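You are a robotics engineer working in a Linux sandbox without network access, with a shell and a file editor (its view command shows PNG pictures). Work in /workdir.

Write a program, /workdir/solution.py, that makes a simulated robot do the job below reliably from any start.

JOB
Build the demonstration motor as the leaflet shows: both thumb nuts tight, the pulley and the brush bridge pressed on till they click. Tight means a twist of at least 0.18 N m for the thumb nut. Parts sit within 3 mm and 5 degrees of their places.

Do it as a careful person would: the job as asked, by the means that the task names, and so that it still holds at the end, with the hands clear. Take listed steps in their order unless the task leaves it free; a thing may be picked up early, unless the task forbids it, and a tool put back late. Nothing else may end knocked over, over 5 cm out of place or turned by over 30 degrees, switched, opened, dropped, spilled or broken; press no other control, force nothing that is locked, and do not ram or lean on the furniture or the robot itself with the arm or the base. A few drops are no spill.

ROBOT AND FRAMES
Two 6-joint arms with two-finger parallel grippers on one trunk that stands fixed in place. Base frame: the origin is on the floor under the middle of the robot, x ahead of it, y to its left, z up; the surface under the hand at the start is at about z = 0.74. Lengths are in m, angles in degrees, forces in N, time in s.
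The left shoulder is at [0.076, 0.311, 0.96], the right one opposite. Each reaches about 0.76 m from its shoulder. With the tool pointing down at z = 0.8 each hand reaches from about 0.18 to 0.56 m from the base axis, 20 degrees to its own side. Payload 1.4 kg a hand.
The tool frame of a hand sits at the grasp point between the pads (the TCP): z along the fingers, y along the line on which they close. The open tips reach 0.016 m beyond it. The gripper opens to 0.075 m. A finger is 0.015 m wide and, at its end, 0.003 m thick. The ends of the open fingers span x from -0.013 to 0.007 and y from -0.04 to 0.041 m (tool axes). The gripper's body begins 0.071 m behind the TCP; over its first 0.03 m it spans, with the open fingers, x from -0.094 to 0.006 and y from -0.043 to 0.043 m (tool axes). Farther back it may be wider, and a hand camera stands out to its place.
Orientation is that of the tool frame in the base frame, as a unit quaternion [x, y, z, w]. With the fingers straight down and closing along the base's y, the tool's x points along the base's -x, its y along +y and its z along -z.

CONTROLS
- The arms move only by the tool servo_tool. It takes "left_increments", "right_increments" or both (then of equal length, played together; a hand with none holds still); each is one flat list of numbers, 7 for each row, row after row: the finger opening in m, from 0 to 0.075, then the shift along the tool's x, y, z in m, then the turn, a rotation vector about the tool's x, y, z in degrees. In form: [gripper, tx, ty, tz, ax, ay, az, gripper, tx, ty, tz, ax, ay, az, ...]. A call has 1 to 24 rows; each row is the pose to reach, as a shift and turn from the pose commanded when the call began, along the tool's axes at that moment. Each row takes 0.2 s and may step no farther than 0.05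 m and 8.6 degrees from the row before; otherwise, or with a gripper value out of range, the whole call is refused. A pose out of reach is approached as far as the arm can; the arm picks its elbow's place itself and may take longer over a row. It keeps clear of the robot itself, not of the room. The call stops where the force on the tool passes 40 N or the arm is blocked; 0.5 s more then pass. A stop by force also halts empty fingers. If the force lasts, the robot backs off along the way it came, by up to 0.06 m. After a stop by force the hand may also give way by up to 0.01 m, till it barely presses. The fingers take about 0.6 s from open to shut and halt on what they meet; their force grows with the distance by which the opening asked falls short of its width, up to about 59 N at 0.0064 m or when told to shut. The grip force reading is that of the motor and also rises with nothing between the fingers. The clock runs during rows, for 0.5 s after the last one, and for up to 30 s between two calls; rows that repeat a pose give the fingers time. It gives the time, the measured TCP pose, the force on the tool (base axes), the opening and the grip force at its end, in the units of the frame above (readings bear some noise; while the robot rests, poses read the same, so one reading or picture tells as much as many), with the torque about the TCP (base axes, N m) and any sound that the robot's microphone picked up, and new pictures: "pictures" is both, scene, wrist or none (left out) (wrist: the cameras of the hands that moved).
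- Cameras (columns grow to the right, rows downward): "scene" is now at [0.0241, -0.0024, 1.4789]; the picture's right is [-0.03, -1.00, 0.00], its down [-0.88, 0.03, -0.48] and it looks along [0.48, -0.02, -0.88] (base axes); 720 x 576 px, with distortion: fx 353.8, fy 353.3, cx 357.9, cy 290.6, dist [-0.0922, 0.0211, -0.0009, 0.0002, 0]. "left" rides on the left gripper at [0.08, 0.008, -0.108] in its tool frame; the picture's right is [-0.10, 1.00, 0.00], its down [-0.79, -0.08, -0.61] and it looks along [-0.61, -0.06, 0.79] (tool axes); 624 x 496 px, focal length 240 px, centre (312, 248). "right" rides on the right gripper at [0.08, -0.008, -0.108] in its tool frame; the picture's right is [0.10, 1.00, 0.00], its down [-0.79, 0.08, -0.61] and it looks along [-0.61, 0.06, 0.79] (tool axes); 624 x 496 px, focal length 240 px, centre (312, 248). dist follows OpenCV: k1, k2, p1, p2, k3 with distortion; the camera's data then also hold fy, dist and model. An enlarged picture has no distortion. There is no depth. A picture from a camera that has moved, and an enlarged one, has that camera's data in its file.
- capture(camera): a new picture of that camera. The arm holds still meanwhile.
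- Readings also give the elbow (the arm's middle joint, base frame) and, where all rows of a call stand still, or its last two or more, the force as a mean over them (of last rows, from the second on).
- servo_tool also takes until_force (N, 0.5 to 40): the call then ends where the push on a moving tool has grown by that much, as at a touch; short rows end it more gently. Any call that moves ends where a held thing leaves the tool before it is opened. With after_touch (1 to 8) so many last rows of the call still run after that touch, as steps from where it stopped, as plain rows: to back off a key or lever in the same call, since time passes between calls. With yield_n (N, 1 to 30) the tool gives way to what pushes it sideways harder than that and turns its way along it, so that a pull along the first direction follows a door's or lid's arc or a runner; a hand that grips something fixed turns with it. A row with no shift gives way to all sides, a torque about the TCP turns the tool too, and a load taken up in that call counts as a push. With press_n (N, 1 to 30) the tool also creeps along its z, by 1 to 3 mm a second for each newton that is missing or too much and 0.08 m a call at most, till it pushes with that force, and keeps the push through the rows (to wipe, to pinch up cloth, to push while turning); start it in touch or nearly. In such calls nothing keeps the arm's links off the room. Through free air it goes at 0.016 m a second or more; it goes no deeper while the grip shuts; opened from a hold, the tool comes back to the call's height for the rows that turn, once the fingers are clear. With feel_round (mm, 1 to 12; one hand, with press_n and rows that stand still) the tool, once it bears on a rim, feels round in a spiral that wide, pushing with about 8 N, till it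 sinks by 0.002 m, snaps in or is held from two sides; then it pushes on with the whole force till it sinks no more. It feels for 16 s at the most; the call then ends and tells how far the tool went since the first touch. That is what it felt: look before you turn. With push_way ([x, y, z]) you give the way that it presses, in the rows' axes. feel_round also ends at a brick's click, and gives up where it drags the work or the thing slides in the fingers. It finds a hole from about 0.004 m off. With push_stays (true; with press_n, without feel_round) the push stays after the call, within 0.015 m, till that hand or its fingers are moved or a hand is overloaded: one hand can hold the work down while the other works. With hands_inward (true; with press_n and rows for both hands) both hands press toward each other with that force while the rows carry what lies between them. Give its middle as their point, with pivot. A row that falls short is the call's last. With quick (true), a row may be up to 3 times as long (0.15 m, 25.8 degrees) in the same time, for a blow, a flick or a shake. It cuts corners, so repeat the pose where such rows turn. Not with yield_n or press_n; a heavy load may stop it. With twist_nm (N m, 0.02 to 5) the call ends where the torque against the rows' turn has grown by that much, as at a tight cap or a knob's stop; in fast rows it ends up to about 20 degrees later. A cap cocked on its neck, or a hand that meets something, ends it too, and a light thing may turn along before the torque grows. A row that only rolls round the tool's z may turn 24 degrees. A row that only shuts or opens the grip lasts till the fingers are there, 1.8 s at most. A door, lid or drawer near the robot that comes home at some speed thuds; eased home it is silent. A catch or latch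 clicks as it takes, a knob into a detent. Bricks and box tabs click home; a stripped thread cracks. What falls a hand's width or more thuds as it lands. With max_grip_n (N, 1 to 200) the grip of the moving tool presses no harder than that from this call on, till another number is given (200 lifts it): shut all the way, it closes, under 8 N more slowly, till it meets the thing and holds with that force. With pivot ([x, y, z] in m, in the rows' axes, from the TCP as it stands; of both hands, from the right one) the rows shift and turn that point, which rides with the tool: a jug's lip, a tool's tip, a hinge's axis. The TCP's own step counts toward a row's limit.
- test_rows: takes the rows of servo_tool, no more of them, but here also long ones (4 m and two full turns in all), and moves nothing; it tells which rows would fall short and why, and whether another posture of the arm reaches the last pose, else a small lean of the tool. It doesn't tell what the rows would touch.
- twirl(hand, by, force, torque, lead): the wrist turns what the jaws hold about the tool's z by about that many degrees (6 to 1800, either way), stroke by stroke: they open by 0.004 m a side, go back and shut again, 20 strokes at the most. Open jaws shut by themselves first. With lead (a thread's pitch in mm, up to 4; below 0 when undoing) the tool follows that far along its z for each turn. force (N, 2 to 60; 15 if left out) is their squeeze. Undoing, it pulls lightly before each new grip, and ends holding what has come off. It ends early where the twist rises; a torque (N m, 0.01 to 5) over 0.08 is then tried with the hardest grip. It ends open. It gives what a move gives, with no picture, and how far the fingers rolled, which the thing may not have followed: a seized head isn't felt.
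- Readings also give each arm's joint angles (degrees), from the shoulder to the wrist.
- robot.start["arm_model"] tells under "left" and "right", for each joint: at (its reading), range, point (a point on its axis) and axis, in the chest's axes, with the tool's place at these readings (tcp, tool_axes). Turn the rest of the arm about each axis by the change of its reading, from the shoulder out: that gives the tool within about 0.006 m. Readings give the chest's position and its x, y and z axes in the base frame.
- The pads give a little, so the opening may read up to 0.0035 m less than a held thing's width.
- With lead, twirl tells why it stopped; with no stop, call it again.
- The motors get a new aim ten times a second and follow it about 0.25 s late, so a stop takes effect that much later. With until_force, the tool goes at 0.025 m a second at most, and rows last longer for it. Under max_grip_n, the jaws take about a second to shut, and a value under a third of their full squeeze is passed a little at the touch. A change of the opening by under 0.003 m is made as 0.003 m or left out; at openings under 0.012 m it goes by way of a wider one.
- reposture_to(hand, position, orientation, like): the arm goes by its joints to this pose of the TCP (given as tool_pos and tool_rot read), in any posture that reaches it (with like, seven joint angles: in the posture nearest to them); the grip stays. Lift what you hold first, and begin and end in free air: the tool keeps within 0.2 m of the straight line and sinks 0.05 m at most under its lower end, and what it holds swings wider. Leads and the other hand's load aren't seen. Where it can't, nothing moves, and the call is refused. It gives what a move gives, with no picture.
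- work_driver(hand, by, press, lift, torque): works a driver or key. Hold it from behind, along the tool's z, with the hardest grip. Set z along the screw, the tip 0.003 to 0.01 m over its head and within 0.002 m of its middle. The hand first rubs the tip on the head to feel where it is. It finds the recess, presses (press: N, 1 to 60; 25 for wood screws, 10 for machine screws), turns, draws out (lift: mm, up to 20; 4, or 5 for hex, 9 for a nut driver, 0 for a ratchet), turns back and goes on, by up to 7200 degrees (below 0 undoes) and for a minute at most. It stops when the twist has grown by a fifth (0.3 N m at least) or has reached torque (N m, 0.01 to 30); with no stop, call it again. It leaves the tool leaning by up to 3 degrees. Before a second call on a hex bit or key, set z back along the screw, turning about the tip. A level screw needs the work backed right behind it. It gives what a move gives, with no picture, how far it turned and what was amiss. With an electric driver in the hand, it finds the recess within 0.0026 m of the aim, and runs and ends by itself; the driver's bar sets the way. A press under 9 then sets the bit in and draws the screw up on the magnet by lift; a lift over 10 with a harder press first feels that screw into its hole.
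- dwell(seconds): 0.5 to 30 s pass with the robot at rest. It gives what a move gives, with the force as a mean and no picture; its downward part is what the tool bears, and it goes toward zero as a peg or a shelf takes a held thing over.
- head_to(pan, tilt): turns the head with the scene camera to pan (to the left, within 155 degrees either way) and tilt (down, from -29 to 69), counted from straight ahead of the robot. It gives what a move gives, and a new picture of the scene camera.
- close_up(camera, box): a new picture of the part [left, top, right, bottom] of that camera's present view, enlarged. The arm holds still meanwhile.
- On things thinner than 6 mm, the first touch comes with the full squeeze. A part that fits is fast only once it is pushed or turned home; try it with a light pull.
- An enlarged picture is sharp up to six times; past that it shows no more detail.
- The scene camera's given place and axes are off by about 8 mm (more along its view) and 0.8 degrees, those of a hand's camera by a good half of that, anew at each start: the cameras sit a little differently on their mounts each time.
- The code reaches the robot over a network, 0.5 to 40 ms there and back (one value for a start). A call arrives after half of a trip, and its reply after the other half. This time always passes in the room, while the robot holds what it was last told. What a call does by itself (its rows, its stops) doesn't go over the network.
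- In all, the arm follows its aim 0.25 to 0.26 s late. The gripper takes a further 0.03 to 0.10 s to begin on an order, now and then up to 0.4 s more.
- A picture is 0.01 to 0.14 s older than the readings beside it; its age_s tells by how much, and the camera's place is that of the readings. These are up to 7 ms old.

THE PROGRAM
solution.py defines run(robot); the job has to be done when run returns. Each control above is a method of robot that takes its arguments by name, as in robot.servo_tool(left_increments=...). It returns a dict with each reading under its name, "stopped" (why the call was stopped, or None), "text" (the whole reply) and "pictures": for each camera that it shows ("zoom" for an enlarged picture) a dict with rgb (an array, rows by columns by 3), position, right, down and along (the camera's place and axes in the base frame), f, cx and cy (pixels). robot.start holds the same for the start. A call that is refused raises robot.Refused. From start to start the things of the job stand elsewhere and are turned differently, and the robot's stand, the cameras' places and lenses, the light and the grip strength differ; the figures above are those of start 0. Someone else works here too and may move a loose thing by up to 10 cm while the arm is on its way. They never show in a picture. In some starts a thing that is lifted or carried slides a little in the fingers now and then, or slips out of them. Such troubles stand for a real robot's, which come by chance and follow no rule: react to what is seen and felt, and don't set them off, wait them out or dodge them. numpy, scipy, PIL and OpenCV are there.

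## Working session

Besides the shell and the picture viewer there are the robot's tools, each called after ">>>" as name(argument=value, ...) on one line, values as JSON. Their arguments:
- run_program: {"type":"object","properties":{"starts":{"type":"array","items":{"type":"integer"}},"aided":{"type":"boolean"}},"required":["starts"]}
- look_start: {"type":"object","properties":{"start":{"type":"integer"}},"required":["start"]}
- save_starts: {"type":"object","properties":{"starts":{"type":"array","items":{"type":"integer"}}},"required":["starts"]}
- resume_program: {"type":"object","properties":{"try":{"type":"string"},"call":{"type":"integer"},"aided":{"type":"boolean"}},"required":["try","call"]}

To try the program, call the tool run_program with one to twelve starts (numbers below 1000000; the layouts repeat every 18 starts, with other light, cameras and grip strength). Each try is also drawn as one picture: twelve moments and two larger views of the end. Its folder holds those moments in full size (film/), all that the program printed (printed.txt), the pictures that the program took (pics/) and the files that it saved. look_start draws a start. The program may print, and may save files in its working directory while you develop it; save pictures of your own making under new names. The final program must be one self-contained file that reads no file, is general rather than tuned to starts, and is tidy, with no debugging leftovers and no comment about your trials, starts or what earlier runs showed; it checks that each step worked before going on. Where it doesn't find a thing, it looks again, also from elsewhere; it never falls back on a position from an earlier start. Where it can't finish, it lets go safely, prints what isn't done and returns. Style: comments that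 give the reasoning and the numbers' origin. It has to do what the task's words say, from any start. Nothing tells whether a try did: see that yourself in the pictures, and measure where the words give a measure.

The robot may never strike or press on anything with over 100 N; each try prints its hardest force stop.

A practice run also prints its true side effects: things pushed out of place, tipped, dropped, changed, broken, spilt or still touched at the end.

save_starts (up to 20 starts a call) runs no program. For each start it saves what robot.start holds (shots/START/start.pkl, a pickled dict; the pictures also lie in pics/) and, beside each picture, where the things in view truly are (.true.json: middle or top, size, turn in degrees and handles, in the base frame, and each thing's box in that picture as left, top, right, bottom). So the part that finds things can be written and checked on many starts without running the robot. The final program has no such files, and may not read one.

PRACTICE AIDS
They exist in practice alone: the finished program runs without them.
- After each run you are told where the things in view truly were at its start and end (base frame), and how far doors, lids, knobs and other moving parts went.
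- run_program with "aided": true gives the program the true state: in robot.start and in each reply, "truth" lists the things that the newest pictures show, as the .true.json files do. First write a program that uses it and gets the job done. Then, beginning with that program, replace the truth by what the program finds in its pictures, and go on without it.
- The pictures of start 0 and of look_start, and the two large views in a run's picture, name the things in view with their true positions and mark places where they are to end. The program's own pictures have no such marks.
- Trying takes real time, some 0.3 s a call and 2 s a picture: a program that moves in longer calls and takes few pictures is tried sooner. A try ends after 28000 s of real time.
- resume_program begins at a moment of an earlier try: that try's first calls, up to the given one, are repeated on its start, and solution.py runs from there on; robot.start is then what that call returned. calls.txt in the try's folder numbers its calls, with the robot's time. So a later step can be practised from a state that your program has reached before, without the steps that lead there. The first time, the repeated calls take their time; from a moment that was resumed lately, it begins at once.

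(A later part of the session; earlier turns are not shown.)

```bash
cd /workdir; cat src/j_base.py src/c_parts.py
```

```text
# ---------------------------------------------------------------- bringing the base within reach

def working_poses():
    """For each step but the nuts, the hand on whose side its part lies, and tool poses (in the base's
    frame) of which it needs one."""
    def tool(x, y, z, yaws, tilts=(-15, 0, 15), rolls=(0,)):
        return [pose(np.array([x, y, z]) * MM) @ rot('x', roll) @ rot('z', yaw) @ DOWN @ rot('y', tilt)
                for yaw in yaws for tilt in tilts for roll in rolls]
    steps = [('left', tool(x, 0, 135, (0, 180))) for _, x in ENDS]
    steps += [('right', tool(POCKET_X, y, 135, (90, 270))) for y in (-POCKET_Y, POCKET_Y)]
    steps += [('right', tool(POCKET_X, 0, 110, (0, 180))), ('right', tool(PIN_X, 0, 165, (0, 180)))]
    steps += [('right', tool(130, 0, 58, (0,), (0, 15), (-30, 0, 30)) + tool(135, 0, 55, (180,), (-40, -52), (-30, 0, 30)))]
    return [(hand, np.array(poses)) for hand, poses in steps]


class Mover(Handler):
    """The base often stands beyond where a hand can work on it from above, so it is drawn nearer."""

    def effort(self, B):
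        """How awkward the job is for each of these poses of the base, in the costs of a Site.
        Passing a part to the other hand costs 1.5, and a step that no hand can do costs 8."""
        def cost(arm, poses):
            spare = arm.spare(B[:, None] @ poses).max(1)
            return np.where(spare > 3, awkward(spare), 8)
        steps = [[cost(arm, poses) + 1.5 * (arm.hand != hand) for arm in self.arms] for hand, poses in working_poses()]
        steps += [[stroke_cost(arm, B @ seat.T) + 1.5 * (arm.hand != 'left') for arm in self.arms] for seat in SEATS if seat.kind is NUT]
        return np.min(steps, axis=1).sum(0)

    def base_goal(self):
        """The handiest pose to which the base can slide straight, and the parts that lie in that way."""
        world, now = self.world, self.world.base.T
        goals = np.array([now] + [pose((x, y, PLATE)) @ rot('z', yaw_of(now) + a) for x in np.arange(0.28, 0.47, 0.015)
                                  for y in np.arange(-0.15, 0.151, 0.015) for a in range(-30, 31, 10)])
        ends = np.array([shifted(B, 0.006 * unit(now[:3, 3] - B[:3, 3] + (1e-6, 0, 0))) for B in goals])     # a slide ends that short
        merit = -np.maximum(self.effort(goals), self.effort(ends)) - [0.7 + 6 * d + 0.02 * a for d, a in (gap(now, B) for B in goals)]
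        merit[0] = -self.effort(now[None])[0]
        rim = np.array([(x, y, -15) for x in np.linspace(-125, 125, 26) for y in (-65, 65)]
                       + [(x, y, -15) for x in (-125, 125) for y in np.linspace(-65, 65, 14)]) * MM
        fixed = world.boards + [b for b in (world.leaflet,) if b]
        loose = [part for part in world.parts if part.T is not None and part.on_base is None]

        def margin(B):
            P = apply(B, rim)
            return min([0.01] + [-depth_in(shape, apply(inv(T), P)).max() for shape, T in fixed])

        def in_the_way(part, way):
            P = np.vstack([apply(inv(B) @ part.T, part.kind.shape.corners) for B in way])
            return (np.abs(P[:, :2]) - BASE.high[:2]).max(1).min() < 0.012
        best, least = (merit[0], [now], [part for part in loose if in_the_way(part, [now])]), min(0.008, margin(now) - 0.001)
        for i in np.argsort(-merit):
            if merit[i] <= best[0]:
                break
            way = [blend(now, goals[i], t) for t in np.linspace(0, 1, 9)]
            if world.on_table(apply(goals[i], rim), -0.01).all() and all(margin(B) >= least for B in way[::-1]):
                blockers = [part for part in loose if in_the_way(part, way)]
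                best = max(best, (merit[i] - 0.6 * len(set(blockers) - set(best[2])), way, blockers), key=lambda b: b[0])
        log('GOAL', six(now).round(), six(best[1][-1]).round(), 'effort %.1f -> %.1f' % (-merit[0], self.effort(best[1][-1][None])[0]), [p.kind.name for p in best[2]])
        return best[1:]

    def base_grip(self, goal):
        """A hand and its pose in the base's frame, with a fingertip down in each pocket."""
        now, options = self.world.base.T, []
        for arm, yaw, tilt in itertools.product(self.arms, (0, 180), range(-35, 31, 5)):
            G = pose((POCKET_X * MM, 0, 0.0035 + 0.006 * abs(math.sin(math.radians(tilt))))) @ rot('z', yaw) @ DOWN @ rot('y', tilt) @ pose((0, 0, -0.016))
            spare = min(arm.spare(shifted(now @ G, 0.07 * UP)), *(arm.spare(blend(now, goal, t) @ G) for t in (0, 0.5, 1)))
            if spare > 2:
                room = min(self.room(arm, shifted(B @ G, 0.012 * UP), 0.066, [self.world.base] * (B is goal), far=0.004) for B in (now, goal))
                options.append((min(spare, 20) - 0.4 * abs(tilt + 5) + 5000 * room, room, arm, G))
        options = [option for option in options if option[1] > 0.0005]
        if not options:
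            raise Trouble('no hand can grip the base')
        return max(options, key=lambda option: option[0])[2:]

    def drag(self, goal):
        """Slides the base by its pockets' walls. It takes about 9 N, or 5 N with half its weight
        lifted, which so soft an arm gives only by aiming far ahead."""
        world, start = self.world, self.world.base.T
        arm, G = self.base_grip(goal)
        self.park(*(other for other in self.arms if other is not arm))
        arm.grip(0.066)
        self.travel(arm, shifted(start @ G, 0.07 * UP))
        seen = self.base_seen(arm, start[:3, 3])
        arm.approach(seen @ G, UP, 0.035, 0.024, 0.015, 0.007, 0)
        if gap(arm.T, seen @ G)[0] > 0.005 or abs(arm.grip(0.0) - 0.0505) > 0.004:
            raise Trouble('the fingers missed the base\'s pockets')
        pads, across = apply(inv(start) @ arm.T, PADS), start[:3, 1] @ arm.T[:3, 1]
        G, force, span = inv(start) @ arm.T, 5.0, 0.09          # span: the lever of the friction under it

        def base():
            y = arm.T[:3, 1] * across
            turned = rot('z', math.degrees(math.atan2(-y[0], y[1])))
            return shifted(turned, (apply(arm.T, PADS) - apply(turned, pads)) * (1, 1, 0) + PLATE * UP)

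        def twist(A, B):
            return np.r_[(B - A)[:2, 3], span * math.radians(wrap(yaw_of(B) - yaw_of(A)))]
        whole = twist(start, goal)
        for _ in range(30):
            now = base()
            left = np.linalg.norm(twist(now, goal))
            log('drag', (twist(now, goal) / MM).round(), force, six(inv(now @ G) @ arm.T).round(1), arm.force)
            if left < 0.005:
                break
            aim = blend(start, goal, min(1.0, (twist(start, now) @ whole / np.linalg.norm(whole) + 0.025) / np.linalg.norm(whole)))
            step = twist(now, aim)
            way = unit(step)
            arm.move(aim @ G, 0.04, push=np.r_[force * way[:2], 6, 0, 0, force * span * way[2]])
            share = twist(now, base()) @ way / np.linalg.norm(step)
            force = round(min(11.0, max(1.0, force + np.clip(2 * (0.7 - share), -1.5, 1.0))), 1)
        arm.follow([arm.q] * 2)
        world.move_base(base())
        arm.grip(0.066)
        self.rise(arm, 0.07)
        self.park(arm)
        self.locate_base()

    def fetch_base(self):
        for _ in range(5):
            self.reserved, blockers = self.base_goal()
            if blockers:
                self.put_aside(blockers[0])
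            elif len(self.reserved) > 1:
                self.drag(self.reserved[-1])
            else:
                break
        self.reserved = []

    def base_seen(self, arm, P):
        """The base's pose as this arm's camera tells it, from a picture round a point."""
        world, view = self.world, arm.look(P, 0.12)
        others = world.bodies([world.base]) + [(arm.shape(camera=False), arm.T)]
        others += [(arm.load.kind.shape, arm.T @ arm.grasp)] if arm.load else []
        found = Fit(None, -1)
        for reach in (0.004, 0.008, 0.016):
            if found.support < 0.72:
                prior = world.base.T, (reach, reach, 0.002, 0.6, 0.6, 500 * reach)
                found = max(found, fit(BASE.shape, world.base.T, [view], others, reach, prior), key=lambda f: f.support)
        note('base', view, [(BASE.shape, found.T)] + others, '%.2f' % found.support, found.count, six(inv(world.base.T) @ found.T))
        if found.support < 0.55:
            raise Trouble('the base is not where it was')
        if gap(found.T, world.base.T)[0] > 0.003 or gap(found.T, world.base.T)[1] > 1.5:
            world.move_base(found.T)
        return found.T


# ---------------------------------------------------------------- the kit and the hand
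# All sizes in mm, measured by fitting these shapes to enlarged pictures. The base's frame lies
# on its plate: x toward the pulley's end, y toward the blue pocket and the threaded studs.

TABLE, BOARD, PLATE = 0.74, 0.746, 0.758        # heights of the three surfaces (m)
POST_X, ROD_Y, ROD_TOP, STUD_TOP = 70, 16, 64, 73
PIN_X, PIN_Y, PIN_TOP = -41, 19, 13.5
POCKET_X, POCKET_Y, POCKET_TOP = 12, 36, 12.2
POST_TOP, AXIS_Z = 53.6, 50                     # a post's height, and the shaft's in its slot


def make_base():
    s = Shape(3)
    s.box(-125, 125, -65, 65, -14.7, 0, bevel=1.5, step=6)
    s.block(-120, 120, -60, 60, -18, -14)
    for x in (-POST_X, POST_X):
        for y, top in ((-ROD_Y, ROD_TOP), (ROD_Y, STUD_TOP)):
            s.cylinder(2.9, 3, top - 1.5, (x, y), ends=())
            s.ring(1.75, top, 1, (x, y))
    for y in (-PIN_Y, PIN_Y):
        s.cylinder(1.9, 1, PIN_TOP - 2, (PIN_X, y), ends=())
    for y in (-POCKET_Y, POCKET_Y):
        x0, x1, y0, y1 = POCKET_X - 29.4, POCKET_X + 29.4, y - 14.4, y + 14.4
        s.prism([(x0, y0), (x1, y0), (x1, y1), (x0, y1)], 0, POCKET_TOP)
        s.prism([(x0 + 3.8, y0 + 3.8), (x0 + 3.8, y1 - 3.8), (x1 - 3.8, y1 - 3.8), (x1 - 3.8, y0 + 3.8)], 0, 8, ends=(0,))
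        for wall in ((x0, x1, y0, y0 + 3.8), (x0, x1, y1 - 3.8, y1), (x0, x0 + 3.8, y0, y1), (x1 - 3.8, x1, y0, y1)):
            s.block(*wall, 0, POCKET_TOP - 0.8)
    for x in (-108, -90):                       # the two terminals
        s.cylinder(6.1, 0, 4, (x, -48), n=12)
        s.cylinder(4.5, 4, 12.2, (x, -48), n=12, ends=(1,))
    return s.done()


def make_post():
    s = Shape(2)
    half = [(26, 0), (26, POST_TOP), (5.6, POST_TOP), (3.35, 51.4), (3.35, 47)]
    s.prism(half + [(-y, z) for y, z in half[::-1]], -8.9, 8.9, axis=0)
    s.block(-9, 9, -26, 26, 0, 47)
    for k in (-1, 1):
        s.solid([(x, k * y, z) for x in (-9, 9) for y, z in half[:4] + [(3.35, 0)]])
        s.ring(3.5, POST_TOP, 1, (0, k * ROD_Y))
        s.ring(3.5, 0, -1, (0, k * ROD_Y))
        s.edge((-9, k * 8.2, POST_TOP), (9, k * 8.2, POST_TOP), UP, UP)         # where the brass ends
        for x in (-1, 1):
            s.edge((8.9 * x, k * 8.2, 47), (8.9 * x, k * 8.2, POST_TOP), (x, 0, 0), (x, 0, 0))
            s.edge((8.9 * x, k * 8.2, 47), (8.9 * x, k * 3.35, 47), (x, 0, 0), (x, 0, 0))
    return s.done()


def make_bar():
    s = Shape(2)
    s.box(-9, 9, -26, 26, 0, 12, bevel=0.5)
    for y in (-ROD_Y, ROD_Y):
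        s.ring(3.5, 12, 1, (0, y))
        s.ring(3.5, 0, -1, (0, y))
    return s.done()


def make_magnet():
    s = Shape(2.5)
    s.box(-25, 25, -10, 10, 0, 70, bevel=1.0)
    return s.done()


def make_nut():
    s = Shape(2)
    s.cylinder(13, 3.8, 15, n=12)
    s.cylinder(8, 0, 3.8, ends=(0,))
    s.ring(3.25, 15, 1)
    s.ring(3.25, 0, -1)
    return s.done()


def make_pulley():
    s = Shape(2)
    s.cylinder(17, 0, 5, n=32)
    s.cylinder(13.3, 5, 10, ends=())
    s.cylinder(17, 10, 15, n=32)
    s.ring(4, 15, 1, step=1)
    s.ring(4, 0, -1, step=1)
    return s.done()


def make_armature():
    """Along z, from the commutator's end to the pulley's; 0 is midway between the spacers."""
    s = Shape(2)
    for r, lo, hi, ends in ((2.95, -85, -60.8, (0,)), (5.95, -60.8, -52.6, (0,)), (7, -52.6, -30.5, (0, 1)),
                            (2.95, -30.5, -22, ()), (5.95, 46, 60.8, (1,)), (2.95, 60.8, 81.2, ()),
                            (4.95, 81.2, 86.2, (0, 1)), (2.95, 86.2, 99.2, (1,))):
        s.cylinder(r, lo, hi, ends=ends)
    s.cylinder(22.2, -13.3, 37.5, n=36)
    s.solid([(*p, z) for z, r in ((-22, 10), (-17, 19), (41, 19), (46, 10)) for p in circle(r, 10)])
    return s.done()


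def make_cradle():
    """The two wooden rests, in the frame of an armature that lies with its x down."""
    s = Shape(6)
    for z in (-70, 70):
        s.box(-3, 30, -20, 20, z - 7, z + 7)
    return s.done()


def make_bridge():
    s = Shape(2.5)
    s.box(-8, 8, -26, 26, 66.5, 80, bevel=1.2, sharp=False)     # so well rounded that only its outline shows
    for k in (-1, 1):
        s.box(-8, 8, *sorted((k * 12, k * 26)), 0, 68, bevel=0.3, ends=(0,))
        s.block(-4, 4, k * 7, k * 12, 45, 56)       # the brushes
        s.ring(2.4, 0, -1, (0, k * PIN_Y))
    return s.done()


@functools.lru_cache(maxsize=None)
def make_hand(half, camera=True):
    """The hand in the tool's frame, each finger half (mm) from the middle: they are thin plates
    with a straight edge on the camera's side and a slanting one on the other."""
    s = Shape(1.5)
    cuts = [(16, -4.9, 0, 2.7), (-10.7, -25.4, 0, 7.6), (-45, -60, 4.6, 20.8)]    # z, back x, inner y, outer y
    for side in (-1, 1):
        rims = [np.array([(7, half + y0, z), (7, half + y1, z), (x, half + y1, z), (x, half + y0, z)]) * (1, side, 1)
                for z, x, y0, y1 in cuts]
        for A, B in zip(rims, rims[1:]):
            s.solid(np.vstack([A, B]))
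            faces = [unit(np.cross(A[(i + 1) % 4] - A[i], B[i] - A[i])) for i in range(4)]
            faces = [n * np.sign(n @ (a - A.mean(0))) for n, a in zip(faces, A)]
            for i in range(4):
                s.edge(A[i], B[i], faces[i], faces[i - 1], sharp=False)
                if A is rims[0]:
                    s.edge(A[i], A[(i + 1) % 4], faces[i], (0, 0, 1), sharp=False, step=1)
        s.solid([(x, side * (half + y), z) for z, back, out in ((-45, -60, 21), (-56, -90, 29), (-68, -90, 29))
                 for x in (8, back) for y in (0, out)])
    s.block(-94, 9, -45, 45, -84, -58)
    s.block(-76, -12, -32, 32, -160, -84)
    if camera:
        s.solid([(x, y, z) for y in (-30, 30) for x, z in ((-12, -100), (64, -118), (98, -91), (114, -112), (80, -145), (-12, -145))])
    return s.done()


class Kind:
    """A kind of thing. paint tells its colour from the tones (see tones). round: it may stand
    turned any way about its z. flips: it looks the same upside down. tilts: the angles between
    its z and the vertical at which it may be found."""

    def __init__(self, name, shape, paint, round=False, flips=False, tilts=None):
        self.name, self.shape, self.paint, self.round, self.flips = name, shape, paint, round, flips
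        self.low, self.high = shape.low, shape.high
        self.middle, self.size = (self.low + self.high) / 2, self.high - self.low
        self.radius = np.linalg.norm(shape.corners - self.middle, axis=1).max()
        ups = [(math.sin(t) * math.cos(a), math.sin(t) * math.sin(a), math.cos(t))
               for t in np.radians(tilts or range(0, 91 if flips else 181, 15))
               for a in ([0] if round else np.linspace(-np.pi / 2, np.pi / 2, 1 + 2 * int(6 * math.sin(t) + 0.5)))]
        self.attitudes = np.array([rot('z', yaw)[:3, :3] @ level(up) for up in ups
                                   for yaw in range(0, 1 if round and abs(up[2]) > 0.999 else 360, 4 if tilts else 10)])


# The colour limits lie between the clusters that the kit's paints form in the tones.
BASE = Kind('base', make_base(), lambda r, b, v: (abs(r) < 0.12) & (abs(b) < 0.12) & (v > -0.5), tilts=(0,))
POST = Kind('post', make_post(), lambda r, b, v: (v < -0.8) & (r < 0.15) & (abs(b) < 0.3))
BAR = Kind('bar', make_bar(), lambda r, b, v: (abs(r + 0.02) < 0.06) & (abs(b - 0.07) < 0.05) & (v > -0.6) | (v > 0.3) & (b > -0.1),
           flips=True)
NUT = Kind('nut', make_nut(), lambda r, b, v: (b < -0.55) & (r < 0.4) | (v > 0.3) & (b < -0.15), round=True)
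PULLEY = Kind('pulley', make_pulley(), lambda r, b, v: (b < -0.8) & (abs(r - 0.22) < 0.15) & (v > -0.5), round=True, flips=True)
ARMATURE = Kind('armature', make_armature(), lambda r, b, v: (r > 0.3) & (b < -0.5) & (r > -0.42 * b) | (v < -0.6) & (b < 0.15) & (r > -0.1),
                round=True, tilts=(80, 90, 100))
RED = Kind('red magnet', make_magnet(), lambda r, b, v: (r > 0.65) & (b > -0.3), flips=True)
BLUE = Kind('blue magnet', make_magnet(), lambda r, b, v: (r < -0.28) & (b > 0.4), flips=True)
BRIDGE = Kind('bridge', make_bridge(), lambda r, b, v: (abs(r - 0.47) < 0.14) & (abs(b + 0.33) < 0.15) & (v < -0.3))
CRADLE = make_cradle()
for kind, mass in ((POST, 0.06), (BAR, 0.025), (NUT, 0.03), (PULLEY, 0.03), (ARMATURE, 0.36), (RED, 0.2), (BLUE, 0.2), (BRIDGE, 0.05)):
    kind.mass = mass


def is_table(r, b, v):
    return (abs(r + 0.2) < 0.07) & (abs(b - 0.21) < 0.07) & (v > -0.9)


def is_green_board(r, b, v):
    return (abs(r + 0.37) < 0.07) & (abs(b + 0.13) < 0.07) & (v > -0.9)


def is_cream_board(r, b, v):
    return (abs(r - 0.01) < 0.06) & (abs(b + 0.04) < 0.06) & (v > -0.6)
```

```bash
cd /workdir; cat src/f_arm.py src/g_cell.py
```

```text
# ---------------------------------------------------------------- the arms
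# The numbers below were measured by comparing the readings with what the hand cameras saw.

GIVE = np.array([0, 0.089, 0.056, 0.5, 0.55, 0])        # degrees that each joint bends per N m
BAND = np.array([0.2, 0.62, 0.35, 0.3, 0.33, 0.27])     # degrees by which friction holds it back
BIAS = np.array([0, 0.05, -0.35, 0.05, 0, 0])           # degrees by which its aim must lead in any case
STIFF = np.array([80, 80, 80, 10, 10, 10])              # N m that each motor pulls per radian off its aim
# What differs from start to start: six joint offsets (degrees), the shift of the scene camera's
# frame against the arm's (mm), and the hand camera's shift (mm) and turn (degrees) on its mount.
ERRORS = np.r_[0.5, -0.9, 0, 0, 0, 0, [0] * 9]
ERROR_SPREAD = np.r_[1.3, 0.7, 0.9, 3, 2.5, 3, 10, 10, 4, [3.5] * 3, [0.5] * 3]
MOUNT = {hand: pose((0.0797, 0.0078 * k, -0.1086)) @ rot('z', 90 + 5.6 * k) @ rot('x', -37.75) for hand, k in SIDE.items()}
OPEN = 0.075
PADS = np.array([0, 0, 0.008])                          # the middle of the fingertips' pads


class Trouble(Exception):
    """A step didn't go as planned."""


def joint_axes(frames):
    """A point on each joint's axis, and its direction."""
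    shoulder, elbow, pitch, wrist, _ = frames
    return (np.array([apply(shoulder, (-SHOULDER_R, 0, 0))] + [T[:3, 3] for T in (shoulder, elbow, pitch, wrist, wrist)]),
            np.array([UP, shoulder[:3, 1], elbow[:3, 1], pitch[:3, 1], -wrist[:3, 0], -wrist[:3, 2]]))


def jacobian(hand, q, point=(0, 0, 0)):
    """How a point of the tool shifts (m) and turns (radians) for a radian of each joint."""
    frames = links(hand, q)
    places, axes = joint_axes(frames)
    return np.vstack([np.cross(axes, apply(frames[-1], point) - places).T, axes.T])


def sag(hand, q):
    """How far the joints bend under the arm's own weight, taken as five point masses (kg)."""
    shoulder, elbow, pitch, wrist, tcp = frames = links(hand, q)
    masses = np.array([apply(shoulder, (0, 0, 0.13)), apply(elbow, (0.13, 0, 0.05)), apply(pitch, (0, 0, -0.05)),
                       wrist[:3, 3], apply(tcp, (-0.03, 0, -0.1))])
    places, axes = joint_axes(frames)
    borne = 9.81 * np.triu(np.tile([1.2, 1.0, 0.4, 0.3, 0.8], (6, 1)), -1)
    lever = borne @ masses - borne.sum(1, keepdims=True) * places
    return GIVE * (lever[:, 0] * axes[:, 1] - lever[:, 1] * axes[:, 0])


def small_pose(x):
    return pose(x[:3] * MM, turn(np.radians(x[3:])))


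def eased(n):
    t = np.arange(1, n + 1) / n
    return 0.3 * t + 0.7 * t * t * (3 - 2 * t)


class Arm:
    """One arm. Its poses are true ones, in the frame of the scene camera; its joint angles are
    those that the motors read."""

    def __init__(self, robot, hand):
        self.robot, self.hand, self.errors = robot, hand, ERRORS.copy()
        self.opening, self.load, self.grasp = OPEN, None, None      # grasp: the load's pose in the tool
        self.hold, self.white, self.walls = None, None, []
        self.bias, self.clicked, self.unsure = BIAS, False, False
        self.take(robot.start)
        self.command, self.strained = self.q.copy(), np.zeros(6)

    def take(self, reply):
        self.reply = reply
        read = pose(reply[self.hand + '_tool_pos'], Rotation.from_quat(reply[self.hand + '_tool_rot']).as_matrix())
        q, finer = joints_read(self.hand, reply), ik(self.hand, read)
        self.q = finer if np.abs(finer - q).max() < 0.5 else q
        self.width = reply[self.hand + '_grip_width']
        self.force = np.array(reply.get(self.hand + '_mean force', reply[self.hand + '_ft_force']))
        self.torque = np.array(reply[self.hand + '_torque'])
        heard = ' '.join(line for line in reply.get('text', '').splitlines() if line.startswith('heard'))
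        self.clicked = (self.clicked or 'snap' in heard or 'click' in heard) and 'pop' not in heard

    def lose_load(self):
        self.load.T, self.load.held, self.load = None, False, None

    # ---- where the hand truly is

    def pose_at(self, q, errors=None, bent=None):
        errors = self.errors if errors is None else errors
        T = fk(self.hand, q + errors[:6] + (sag(self.hand, q) if bent is None else bent))
        return shifted(T, self.offset(errors))

    def offset(self, errors):
        """The joint offsets move the TCP least near this working posture."""
        key = errors[:9].tobytes()
        if getattr(self, 'offset_of', None) != key:
            q = ik(self.hand, pose((0.38, 0.3 * SIDE[self.hand], 0.8)) @ DOWN)
            self.offset_of = key
            self.shift = (fk(self.hand, q) - fk(self.hand, q + errors[:6] + sag(self.hand, q)))[:3, 3] + errors[6:9] * MM
        return self.shift

    def joints_for(self, T):
        q = ik(self.hand, shifted(T, -self.offset(self.errors))) - self.errors[:6]
        return q - sag(self.hand, q)

    def leeway(self, T, q):
        """The degrees left to the joints' limits. Every 1.25 mm that the arm keeps from the robot's
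        stand and the walls, beyond the first 12, count as one."""
        return np.minimum(slack(q), 800 * (berth(self.hand, T, q, self.walls) - 0.012))

    def spare(self, T):
        """The leeway at this pose, or at each of many."""
        return self.leeway(T, ik(self.hand, shifted(T, -self.offset(self.errors))) - self.errors[:6])

    def reaches(self, T, spare=2.0):
        return self.spare(T) > spare

    @property
    def T(self):
        return self.pose_at(self.q)

    @property
    def mount(self):
        return MOUNT[self.hand] @ small_pose(self.errors[9:])

    def shape(self, opening=None, camera=True):
        return make_hand(round((self.width if opening is None else opening) / MM) / 2, camera)

    def calibrate(self, sightings, fingers):
        """Fits the errors to sightings, each (joints, a thing's pose in the camera's frame, its
        pose on the table), and to the fit of the fingers in the camera's frame."""
        bends = [sag(self.hand, q) for q, _, _ in sightings]

        def misses(x):
            mount, out = MOUNT[self.hand] @ small_pose(x[9:]), [(x - ERRORS) / ERROR_SPREAD]
            for (q, seen, true), bent in zip(sightings, bends):
                T = self.pose_at(q, x, bent) @ mount @ seen
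                out += [(T[:3, 3] - true[:3, 3]) / 0.0008, np.degrees(rotvec(T @ inv(true))) / 0.3]
            if fingers is not None:
                T = mount @ fingers
                out += [T[:3, 3] / 0.0003, np.degrees(rotvec(T)) / 0.5]
            return np.concatenate(out)
        self.errors = least_squares(misses, self.errors, loss='soft_l1', f_scale=2, x_scale=ERROR_SPREAD).x
        return misses(self.errors)[len(ERRORS):]

    # ---- pictures

    def look(self, P=None, half=0.05, white=None):
        """A picture of the hand's camera: all of it, or enlarged to half (m) round a point."""
        camera = self.T @ self.mount
        if P is not None:
            X = apply(inv(camera), P)
            u, w = (312, 248) + 240 * X[:2] / max(X[2], 0.03), max(42, 240 * half / max(X[2], 0.03))
            if w < 220:
                u = np.clip(u, (1.26 * w, w), (624 - 1.26 * w, 496 - w))
                box = [int(v) for v in (u[0] - 1.26 * w, u[1] - w, u[0] + 1.26 * w, u[1] + w)]
                return View(self.robot.close_up(camera=self.hand, box=box)['pictures']['zoom'], camera, white)
        return View(self.robot.capture(camera=self.hand)['pictures'][self.hand], camera, white)

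    # ---- moving

    def strain(self, q, push=(0, 0, 0), bear=1.0):
        """How far the command must lead for the hand to bear that share of its load's weight and
        to push with a force (N) and perhaps a torque (N m) at the pads, in the base's axes."""
        torques = np.r_[push, 0, 0, 0][:6] @ jacobian(self.hand, q, PADS)
        if self.load:
            torques += 9.81 * self.load.kind.mass * bear * jacobian(self.hand, q, apply(self.grasp, self.load.kind.middle))[2]
        return np.degrees(torques / STIFF)

    def commands(self, path, push, bear):
        """The command for each joint vector of a path: it leads by what friction takes away."""
        at, way, out = self.q, np.zeros(6), []
        aim = np.clip(self.command - self.strained, at + self.bias - BAND, at + self.bias + BAND)
        fading = self.strained - self.strain(at, push, bear)
        for i, q in enumerate(path):
            moves = np.abs(q - at) > 0.06
            way = np.where(moves, np.sign(q - at), way)
            aim, at = np.where(moves, q + self.bias + way * BAND, aim), np.where(moves, q, at)
            self.strained = self.strain(q, push, bear) + fading * max(0.0, 1 - (i + 1) / min(3, len(path)))
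            out.append(aim + self.strained)
        return out, way

    def send(self, commands, **how):
        """Plays joint commands as rows, split where a step would be longer than a row may be.
        Returns why the arm was stopped, if it was."""
        steps, last, longer = [], self.command, 3 if how.get('quick') else 1
        for q in np.clip(commands, Q_LOW + (0, 0, FOREARM_BEND + 2, 0, 0, 0), Q_HIGH):
            d, a = gap(fk(self.hand, last), fk(self.hand, q))
            n = 1 + int(max(d / 0.044, a / 7.6) / longer)
            steps += [last + (q - last) * (i + 1) / n for i in range(n)]
            last = q
        for i in range(0, len(steps), 24):
            back, rows = inv(fk(self.hand, self.command)), []
            for q in steps[i:i + 24]:
                D = back @ fk(self.hand, q)
                rows += [self.opening, *D[:3, 3], *np.degrees(rotvec(D))]
            self.take(self.robot.servo_tool(**{self.hand + '_increments': [float(v) for v in rows]}, **how))
            self.command, stopped = steps[i:i + 24][-1], self.reply['stopped']
            if stopped:
                log('STOPPED', self.hand, stopped)
                self.command, self.strained, self.unsure = self.q.copy(), np.zeros(6), True
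                if self.load and 'left the tool' in stopped:
                    self.lose_load()
                return stopped

    def restate(self):
        """Rows count from the robot's aim, which it changes unasked when it is stopped or keeps
        clear of itself. In free air, a change of posture to where the arm is sets that aim anew."""
        T, q0 = fk(self.hand, self.command), self.q
        try:
            self.take(self.robot.reposture_to(hand=self.hand, position=T[:3, 3].tolist(), like=self.reply[self.hand + '_joint angles'],
                                              orientation=Rotation.from_matrix(T[:3, :3]).as_quat().tolist()))
            self.unsure = False
        except self.robot.Refused as e:
            log('RESTATE REFUSED', self.hand, e)
            self.unsure = True
        if np.abs(self.q - q0).max() > 0.7: log('RESTATE', self.hand, (self.q - q0).round(1), (self.q - self.command).round(1), self.reply['stopped'])
        if self.load and 'left the tool' in (self.reply['stopped'] or ''):
            self.lose_load()
            raise Trouble('the load slipped out of the %s hand' % self.hand)

    def follow(self, path, learn=False, push=(0, 0, 0), bear=1.0):
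        """Runs along joint vectors. learn: the way ends in free air, so what it falls short by
        tells how far the commands must lead on a way that goes on like it."""
        if np.min(slack(np.array(path))) < min(-4, slack(self.q) - 2):
            raise Trouble('the way leaves the %s arm\'s reach' % self.hand)
        commands, way = self.commands(path, push, bear)
        stopped = self.send(commands + commands[-1:])
        if stopped:
            raise Trouble('the %s arm was stopped: %s' % (self.hand, stopped))
        if learn:
            self.bias = np.clip(self.bias + 0.5 * np.abs(way) * np.clip(path[-1] - self.q, -0.5, 0.5), BIAS - 0.8, BIAS + 0.8)

    def swing(self, q0, q1):
        A, B = fk(self.hand, q0), fk(self.hand, q1)
        n = 1 + int(max(gap(A, B)[0] / 0.028, np.abs(q1 - q0).max() / 5))
        return [q0 + (q1 - q0) * t for t in eased(n)]

    def move(self, T, speed=0.06, **how):
        """Goes straight to a pose, at about this speed (m/s)."""
        start = self.T
        d, a = gap(start, T)
        self.follow([self.joints_for(blend(start, T, t)) for t in eased(max(2, 1 + int(max(d, a * 0.003) / (0.2 * speed))))], **how)

    def draw(self, shift, speed=0.06):
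        """Goes upward by a shift. At full stretch no straight way leads up, so there the shoulder
        raises the hand as far, on an arc of about half a metre."""
        goal = shifted(self.T, shift)
        if slack(self.joints_for(goal)) > min(-3, slack(self.q) - 1):
            self.move(goal, speed)
        else:
            a = math.degrees(np.linalg.norm(shift) / 0.5)
            self.follow(self.swing(self.q, self.q + (0, -a, 0, np.clip(Q_HIGH[3] - 1 - self.q[3], 0, a), 0, 0)))

    def approach(self, T, out, *distances):
        """Comes toward a pose against the direction out, by steps. Each joint then keeps its way
        and its friction, so that the last step lands within about half a millimetre."""
        for d in distances:
            self.move(shifted(T, d * out), learn=True)

    def steer(self, T, point, out, least=0.0):
        """How far (m) a point of the tool lies beside its line through T along out, and the change
        of the joints that brings it there, by at least so much, and turns the tool right about that
        line. It falls mostly to the wrist, whose friction is the smallest."""
        u, v, _ = level(out)
        S, now = np.array([np.r_[u, 0, 0, 0], np.r_[v, 0, 0, 0], np.r_[0, 0, 0, out]]), self.T
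        J = S @ jacobian(self.hand, self.q, point)
        miss = S @ np.r_[apply(T, point) - apply(now, point), rotvec(T @ inv(now))]
        beside = math.hypot(*miss[:2])
        miss[:2] *= max(1.0, least / (beside + 1e-6))
        return beside, np.degrees((J / STIFF).T @ np.linalg.solve(J / STIFF @ J.T, miss))

    def wiggle(self, change, point, out, force, torque, easing):
        """Changes its command, and meanwhile eases its push by so much (N), lets a sideways force (N)
        circle once at a point of the tool and a torque (N m) swing about the direction out."""
        J, centre = jacobian(self.hand, self.q, point), self.command + change
        u, v, _ = level(out)
        wrenches = [np.r_[force * (math.cos(a) * u + math.sin(a) * v) + easing * math.sin(a / 3) * out, torque * math.sin(1.5 * a) * out]
                    for a in np.arange(1, 12) * np.pi / 4]
        if self.send([centre + np.degrees(w @ J / STIFF) for w in wrenches] + [centre]):
            raise Trouble('the %s arm was stopped' % self.hand)

    def grip(self, opening, force=200):
        self.opening = opening
        self.send([self.command], max_grip_n=force)
        return self.width


# ---------------------------------------------------------------- looking and getting about

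def fit_fingers(arm, views, guess):
    """The hand's pose in its camera's frame. The camera may sit a centimetre off on its mount, which is
    more than a finger's width, so the fit starts from other guesses too until one is good."""
    best, prior = Fit(guess), (inv(MOUNT[arm.hand]), (0.004, 0.004, 0.004, 0.6, 0.6, 0.6))
    for shift in sorted(itertools.product((0, -0.006, 0.006), repeat=3), key=np.linalg.norm):
        if best.support < 0.82:
            start = shifted(prior[0], shift) if any(shift) else guess
            best = max(best, fit(arm.shape(camera=False), start, views, reach=0.005, prior=prior), key=lambda f: f.support)
    return best


class Cell:
    """The robot at its table: what it knows of the things there, and how its arms get round them."""

    def __init__(self, robot):
        self.robot, self.world = robot, World()
        self.arms = [Arm(robot, hand) for hand in SIDE]
        self.scene, self.levelled, self.white = None, np.eye(4), None
        self.trying, self.shunned = None, []            # the grip in use, and those that brought trouble

    # ---- free space

    def room(self, arm, T, opening=None, but=(), load=True, far=0.03):
        """The least gap (m) that the hand and its load would keep at this pose."""
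        mine = [(arm.shape(opening), T)] + ([(arm.load.kind.shape, T @ arm.grasp)] if arm.load and load else [])
        return min(self.world.room(body, but, far) for body in mine)

    def route(self, arm, goal):
        """A way by the joints that keeps 15 mm off everything, or as much as its ends do; if there
        is none, one that keeps a third of that."""
        def room(q):
            return self.room(arm, arm.pose_at(q), far=0.016)

        def raised(q, height):
            return arm.joints_for(shifted(arm.pose_at(q), height * way_out(arm.pose_at(q))))

        def clear(q, share):
            T = arm.pose_at(q)
            wanted = min(0.015, *(r + 0.1 * gap(T, E)[0] for E, r in ends))
            return arm.leeway(T, q) > least and room(q) >= min(wanted, share * wanted)
        ends = [(arm.pose_at(q), min(0.015, room(q) - 0.001)) for q in (arm.q, goal)]
        least = min(0, *(arm.leeway(arm.pose_at(q), q) for q in (arm.q, goal))) - 0.5
        rng, up = np.random.default_rng(0), np.array([0, -1, 0, 0.6, 0, 0])
        routes = [[]] + [[arm.q + a * up, goal + b * up] for a, b in ((0, 8), (8, 0), (8, 8), (16, 16), (28, 28))]
        routes += [[raised(arm.q, h), raised(arm.q, h) + a * up, raised(goal, h) + a * up, raised(goal, h)] for h in (0.02, 0.05) for a in (0, 12)]
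        routes += [[q + rng.uniform(0, 30) * up + rng.normal(0, 10, 6) for q in (arm.q, goal)] for _ in range(40)]
        for share, via in itertools.product((1, 0.33), [via for via in routes if np.isfinite(via).all()]):
            stops = [arm.q, *np.clip(np.reshape(via, (-1, 6)), Q_LOW + 1, Q_HIGH - 1), goal]
            path = [q for a, b in zip(stops, stops[1:]) for q in arm.swing(a, b)]
            if all(clear(q, share) and clear((p + q) / 2, share) for p, q in zip([arm.q] + path, path)):
                return path
        raise Trouble('no free way for the %s arm' % arm.hand)

    def travel(self, arm, goal):
        """Goes to a pose or to joint angles, round whatever is in the way."""
        q = arm.joints_for(goal) if goal.ndim == 2 else goal
        if slack(q) < -3:
            raise Trouble('out of the %s arm\'s reach' % arm.hand)
        if arm.unsure:
            arm.restate()
        if np.abs(q - arm.q).max() > 1.5:
            arm.bias = BIAS
            arm.follow(self.route(arm, q))
            arm.restate()

    def park(self, *arms):
        """Draws the arms up and a little outward, where they hide nothing from the scene camera."""
        for arm in arms or self.arms:
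            self.travel(arm, np.array([30.0 * SIDE[arm.hand], -15, 95, 82, 90, 0]))

    # ---- the scene camera

    def zoom(self, P, half):
        """The scene camera's picture, enlarged to half (m) round a point."""
        X = apply(inv(self.levelled @ camera_of(self.scene)), P)
        x, f = X[:2] / X[2], self.scene['f']
        u, w = (self.scene['cx'], self.scene['cy']) + f * x * (1 + self.scene['dist'][0] * x @ x), f * half / X[2]
        box = np.clip([*(u - w), *(u + w)], 0, self.scene['rgb'].shape[1::-1] * 2).astype(int).tolist()
        picture = self.robot.close_up(camera='scene', box=box)['pictures']['zoom']
        return View(picture, self.levelled @ camera_of(picture), self.white)

    def overview(self):
        return top_view([self.zoom((0.41, y, PLATE), 0.33) for y in (0.22, -0.3)])

    def first_look(self):
        """Finds the base and levels the scene camera by it, then finds all that stays in place."""
        world = self.world
        self.park()
        self.scene = self.robot.head_to(pan=0, tilt=60)['pictures']['scene']
        top = self.overview()
        top.white = self.white = rough_white(top)
        world.find_table(top)
        world.find_leaflet(top)
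        found = world.find(world.base, top)
        if found.support < 0.45:
            raise Trouble('the base is not to be seen')
        view = self.zoom(found.T[:3, 3], 0.15)
        T = fit(BASE.shape, found.T, [view], reach=0.008).T
        self.levelled, self.white = levelling(T, view.eye) @ self.levelled, plate_white(view, T)
        world.base.T = levelling(T, view.eye) @ T
        top = self.overview()
        world.find_table(top)
        world.find_leaflet(top)
        world.find_boards(top)
        for arm in self.arms:
            arm.walls = world.walls
        for part in world.parts:
            self.spot(part, top)

    def spot(self, part, top):
        """Searches the top view for a part, and fits it in an enlarged picture."""
        world, part.T = self.world, None
        found = world.find(part, top)
        if found.T is not None:
            middle = apply(found.T, part.kind.middle)
            view = self.zoom(middle, 0.11)
            found = world.refine(part, found.T, view)
            if found.support < 0.87 or not lies_flat(part.kind, found.T):
                found = max(found, world.near(part, view, middle, 0.012), key=lambda f: f.support)
            if found.support > FAIR_FIT:
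                world.put(part, found.T)
        return found.support

    def locate_base(self, top=None):
        """Fits the base afresh in the scene camera's picture, and searches for it if it has gone."""
        world, found = self.world, Fit(None)
        for wide in (False, True):
            if wide:
                mounted = [p for p in world.parts if p.on_base is not None]
                for part in mounted:
                    part.T = None
                before, world.base.T = world.base.T, None
                guess = world.find(world.base, top or self.overview()).T
                world.move_base(before if guess is None else guess)
            view = self.zoom(world.base.T[:3, 3], 0.17)
            for reach in (0.005, 0.015):
                T = world.base.T
                found = max(found, fit(BASE.shape, T, [view], world.bodies([world.base]), reach, (T, (0.02, 0.02, 0.0005, 0.2, 0.2, 10))),
                            key=lambda f: f.support)
            log('base', '%.2f' % found.support, six(inv(world.base.T) @ found.T))
            if found.support > 0.7 or wide and found.support > 0.5:
                return world.move_base(found.T)
        raise Trouble('the base is not to be seen')

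    def look_again(self):
        """Checks that the base and the loose parts are where they were, and searches for the rest."""
        world = self.world
        self.park()
        top = self.overview()
        self.locate_base(top)
        loose = [part for part in world.parts if part.on_base is None and not part.held]
        for part in loose:
            if part.T is not None:
                found = world.refine(part, part.T, top)
                if found.support < 0.55 or apart(part.kind, found.T, part.T) > 0.005:
                    log('gone', part.kind.name, '%.2f' % found.support)
                    part.T = None
        for part in loose:
            if part.T is None:
                log('spot', part.kind.name, '%.2f' % self.spot(part, top))

    # ---- the hand cameras

    def viewpoint(self, arm, P, distance, yaw, tilt, roll=0.0):
        """The tool pose from which the hand's camera sees a point a little above its fingers."""
        T = rot('z', yaw) @ DOWN @ rot('y', tilt) @ rot('x', roll)
        camera = T @ arm.mount
        return shifted(T, P - distance * unit(camera[:3, 2] - 0.33 * camera[:3, 1]) - camera[:3, 3])

    def calibrate(self, arm, count=5):
        """Looks at the base from several postures, as unlike as may be, to learn the arm's errors."""
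        base, rng = self.world.base.T, np.random.default_rng(0)
        postures = []
        for _ in range(600):
            T = self.viewpoint(arm, base[:3, 3], rng.uniform(0.22, 0.3), -SIDE[arm.hand] * 35 + rng.uniform(-130, 130),
                               rng.uniform(-30, 40), rng.uniform(-30, 30))
            if arm.reaches(T, 6) and len(postures) < 50 and self.room(arm, T, far=0.05) > 0.045:
                postures.append(arm.joints_for(T))
        chosen = [min(postures, key=lambda q: abs(q[4] - 90) + abs(q[5]))]
        while len(chosen) < count:
            chosen.append(max(postures, key=lambda q: min(np.linalg.norm((q - c) * (1, 1, 1, 1, 1.5, 0.6)) for c in chosen)))
        sightings, finger_views, fingers = [], [], Fit(inv(MOUNT[arm.hand]))
        for q in chosen[:1] + sorted(chosen[1:], key=lambda q: q[5]):
            self.travel(arm, q)
            view = arm.look(base[:3, 3], 0.15)
            others = self.world.bodies([self.world.base]) + [(arm.shape(camera=False), arm.T)]
            best = Fit(None)
            # The wrist may be off by 6 degrees either way, so the fit starts from a ring of guesses.
            for a in np.vstack([(0, 0), circle(3.3, 6), circle(6.5, 12)]):
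                guess = view.T @ small_pose(np.r_[0, 0, 0, a, 0]) @ inv(view.T) @ base
                best = max(best, fit(BASE.shape, guess, [view], others, 0.012), key=lambda f: f.support)
                if best.support > GOOD_FIT:
                    break
            if best.support > 0.7:
                sightings.append((arm.q, inv(view.T) @ best.T, base))
                arm.white = plate_white(view, best.T)
            if len(finger_views) < 3 or fingers.support < GOOD_FIT:
                finger_views.append(View(arm.look(apply(arm.T, (0, 0, -0.005)), 0.05).picture, np.eye(4)))
                fingers = fit_fingers(arm, finger_views[-3:], fingers.T)
            miss = arm.calibrate(sightings, fingers.T if fingers.support > FAIR_FIT else None)
            log('cal', arm.hand, q.round(), '%.2f %.2f' % (best.support, fingers.support), arm.errors.round(1), np.abs(miss).max().round(1))
        if len(sightings) < 3:
            raise Trouble('the %s hand\'s camera doesn\'t find the base' % arm.hand)

    def sweep(self, part):
        """Looks for a part that the scene camera doesn't show with the hand cameras, from beyond."""
        world = self.world
        for arm in self.arms if part.kind in (POST, BAR, NUT) else self.arms[::-1]:
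            self.park(*(other for other in self.arms if other is not arm))
            for x, y in ((0.48, 0.3), (0.48, 0.05), (0.3, 0.05), (0.3, 0.3), (0.4, 0.45), (0.6, 0.25), (0.6, 0.05)):
                P = np.array([x, y * SIDE[arm.hand], TABLE])
                poses = [self.viewpoint(arm, P, 0.27, yaw, tilt) for tilt in (15, 0, -15, -30) for yaw in range(-120, 121, 30)]
                poses = [T for T in poses if arm.reaches(T, 5) and self.room(arm, T) > 0.025]
                if poses:
                    self.travel(arm, max(poses, key=lambda T: -(T @ arm.mount)[2, 2]))
                    view, world.extra = arm.look(P, 0.19, arm.white), [(arm.shape(camera=False), arm.T)]
                    found, world.extra = world.find(part, view), []
                    note('sweep', view, [(part.kind.shape, found.T)], part.kind.name, '%.2f' % found.support)
                    if found.support > 0.68:
                        return world.put(part, found.T)
        raise Trouble('the %s is nowhere to be seen' % part.kind.name)
```

```bash
cd /workdir; for r in runs/03[0-3]_start* runs/02[6-9]_start*; do if grep -q squeeze $r/log.txt 2>/dev/null; then echo "== $r"; grep -E "squeeze|PLAN pulley" $r/log.txt | cut -c1-170; fi; done 2>/dev/null | head -120
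```

```text
== runs/030_start53
PLAN pulley 2.1 [('r', 30, 34, np.float64(0.1), np.float64(1.1))]
  squeeze 25 0.0406 True [-0.4  1.3 -0.2 -0.3  0.  -0.9]
== runs/030_start61
PLAN pulley 2.3 [('r', 38, 34, np.float64(0.3), np.float64(0.8))]
  squeeze 25 0.0385 True [ 0.4 -0.2 -0.3 -0.3  0.1 -0.7]
== runs/033_start46
PLAN pulley 2.2 [('r', 38, 34, np.float64(0.3), np.float64(0.7))]
  squeeze 25 0.0408 True [-0.7  0.5  0.2  0.  -0.2 -1.1]
== runs/033_start63
PLAN pulley 4.7 [('r', 38, 34, np.float64(0.3), np.float64(0.8)), ('r', 60, 34, np.float64(0.2), np.float64(0.8))]
PLAN pulley 2.4 [('r', 60, 34, np.float64(0.2), np.float64(0.8))]
  squeeze 25 0.041 True [ 0.8  0.6  0.7  0.1  0.3 -0.9]
== runs/033_start68
PLAN pulley 4.6 [('r', 60, 34, np.float64(0.5), np.float64(0.2)), ('r', -90, 34, np.float64(0.0), np.float64(1.9))]
REPLAN pulley 19.4 37.4 False
PLAN pulley 5.1 [('r', -60, 34, np.float64(0.7), np.float64(0.2)), ('r', -90, 34, np.float64(0.0), np.float64(1.9))]
PLAN pulley 2.9 [('r', -90, 34, np.float64(0.0), np.float64(1.9))]
  squeeze 25 0.0382 True [ 1.4 -0.6  1.6  0.3  0.  -0. ]
== runs/033_start79
PLAN pulley 3.3 [('r', 38, 34, np.float64(0.3), np.float64(1.8))]
  squeeze 25 0.0414 False [-0.  -0.1  0.1  0.3  0.3 -0.8]
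  squeeze 45 0.0407 False [-0.2  0.4  0.4  0.4  0.4 -1.2]
PLAN pulley 5.3 [('r', -120, 34, np.float64(0.8), np.float64(0.5)), ('r', 60, 34, np.float64(0.4), np.float64(0.8))]
PLAN pulley 2.6 [('r', 60, 34, np.float64(0.4), np.float64(0.8))]
== runs/026_start30
PLAN pulley 3.3 [('r', 38, 34, np.float64(0.3), np.float64(1.9))] cpu 0.3
  squeeze 25 0.0374 True [-0.   0.4  0.6 -0.  -0.2  0. ]
== runs/026_start34
PLAN pulley 3.3 [('r', 0, 34, np.float64(0.0), np.float64(0.0)), ('l', 38, 34, np.float64(0.3), np.float64(0.7))] cpu 1.2
PLAN pulley 2.2 [('l', 38, 34, np.float64(0.3), np.float64(0.7))] cpu 0.0
  squeeze 25 0.0369 True [-0.9  0.   0.1  0.  -0.1 -0.2]
```

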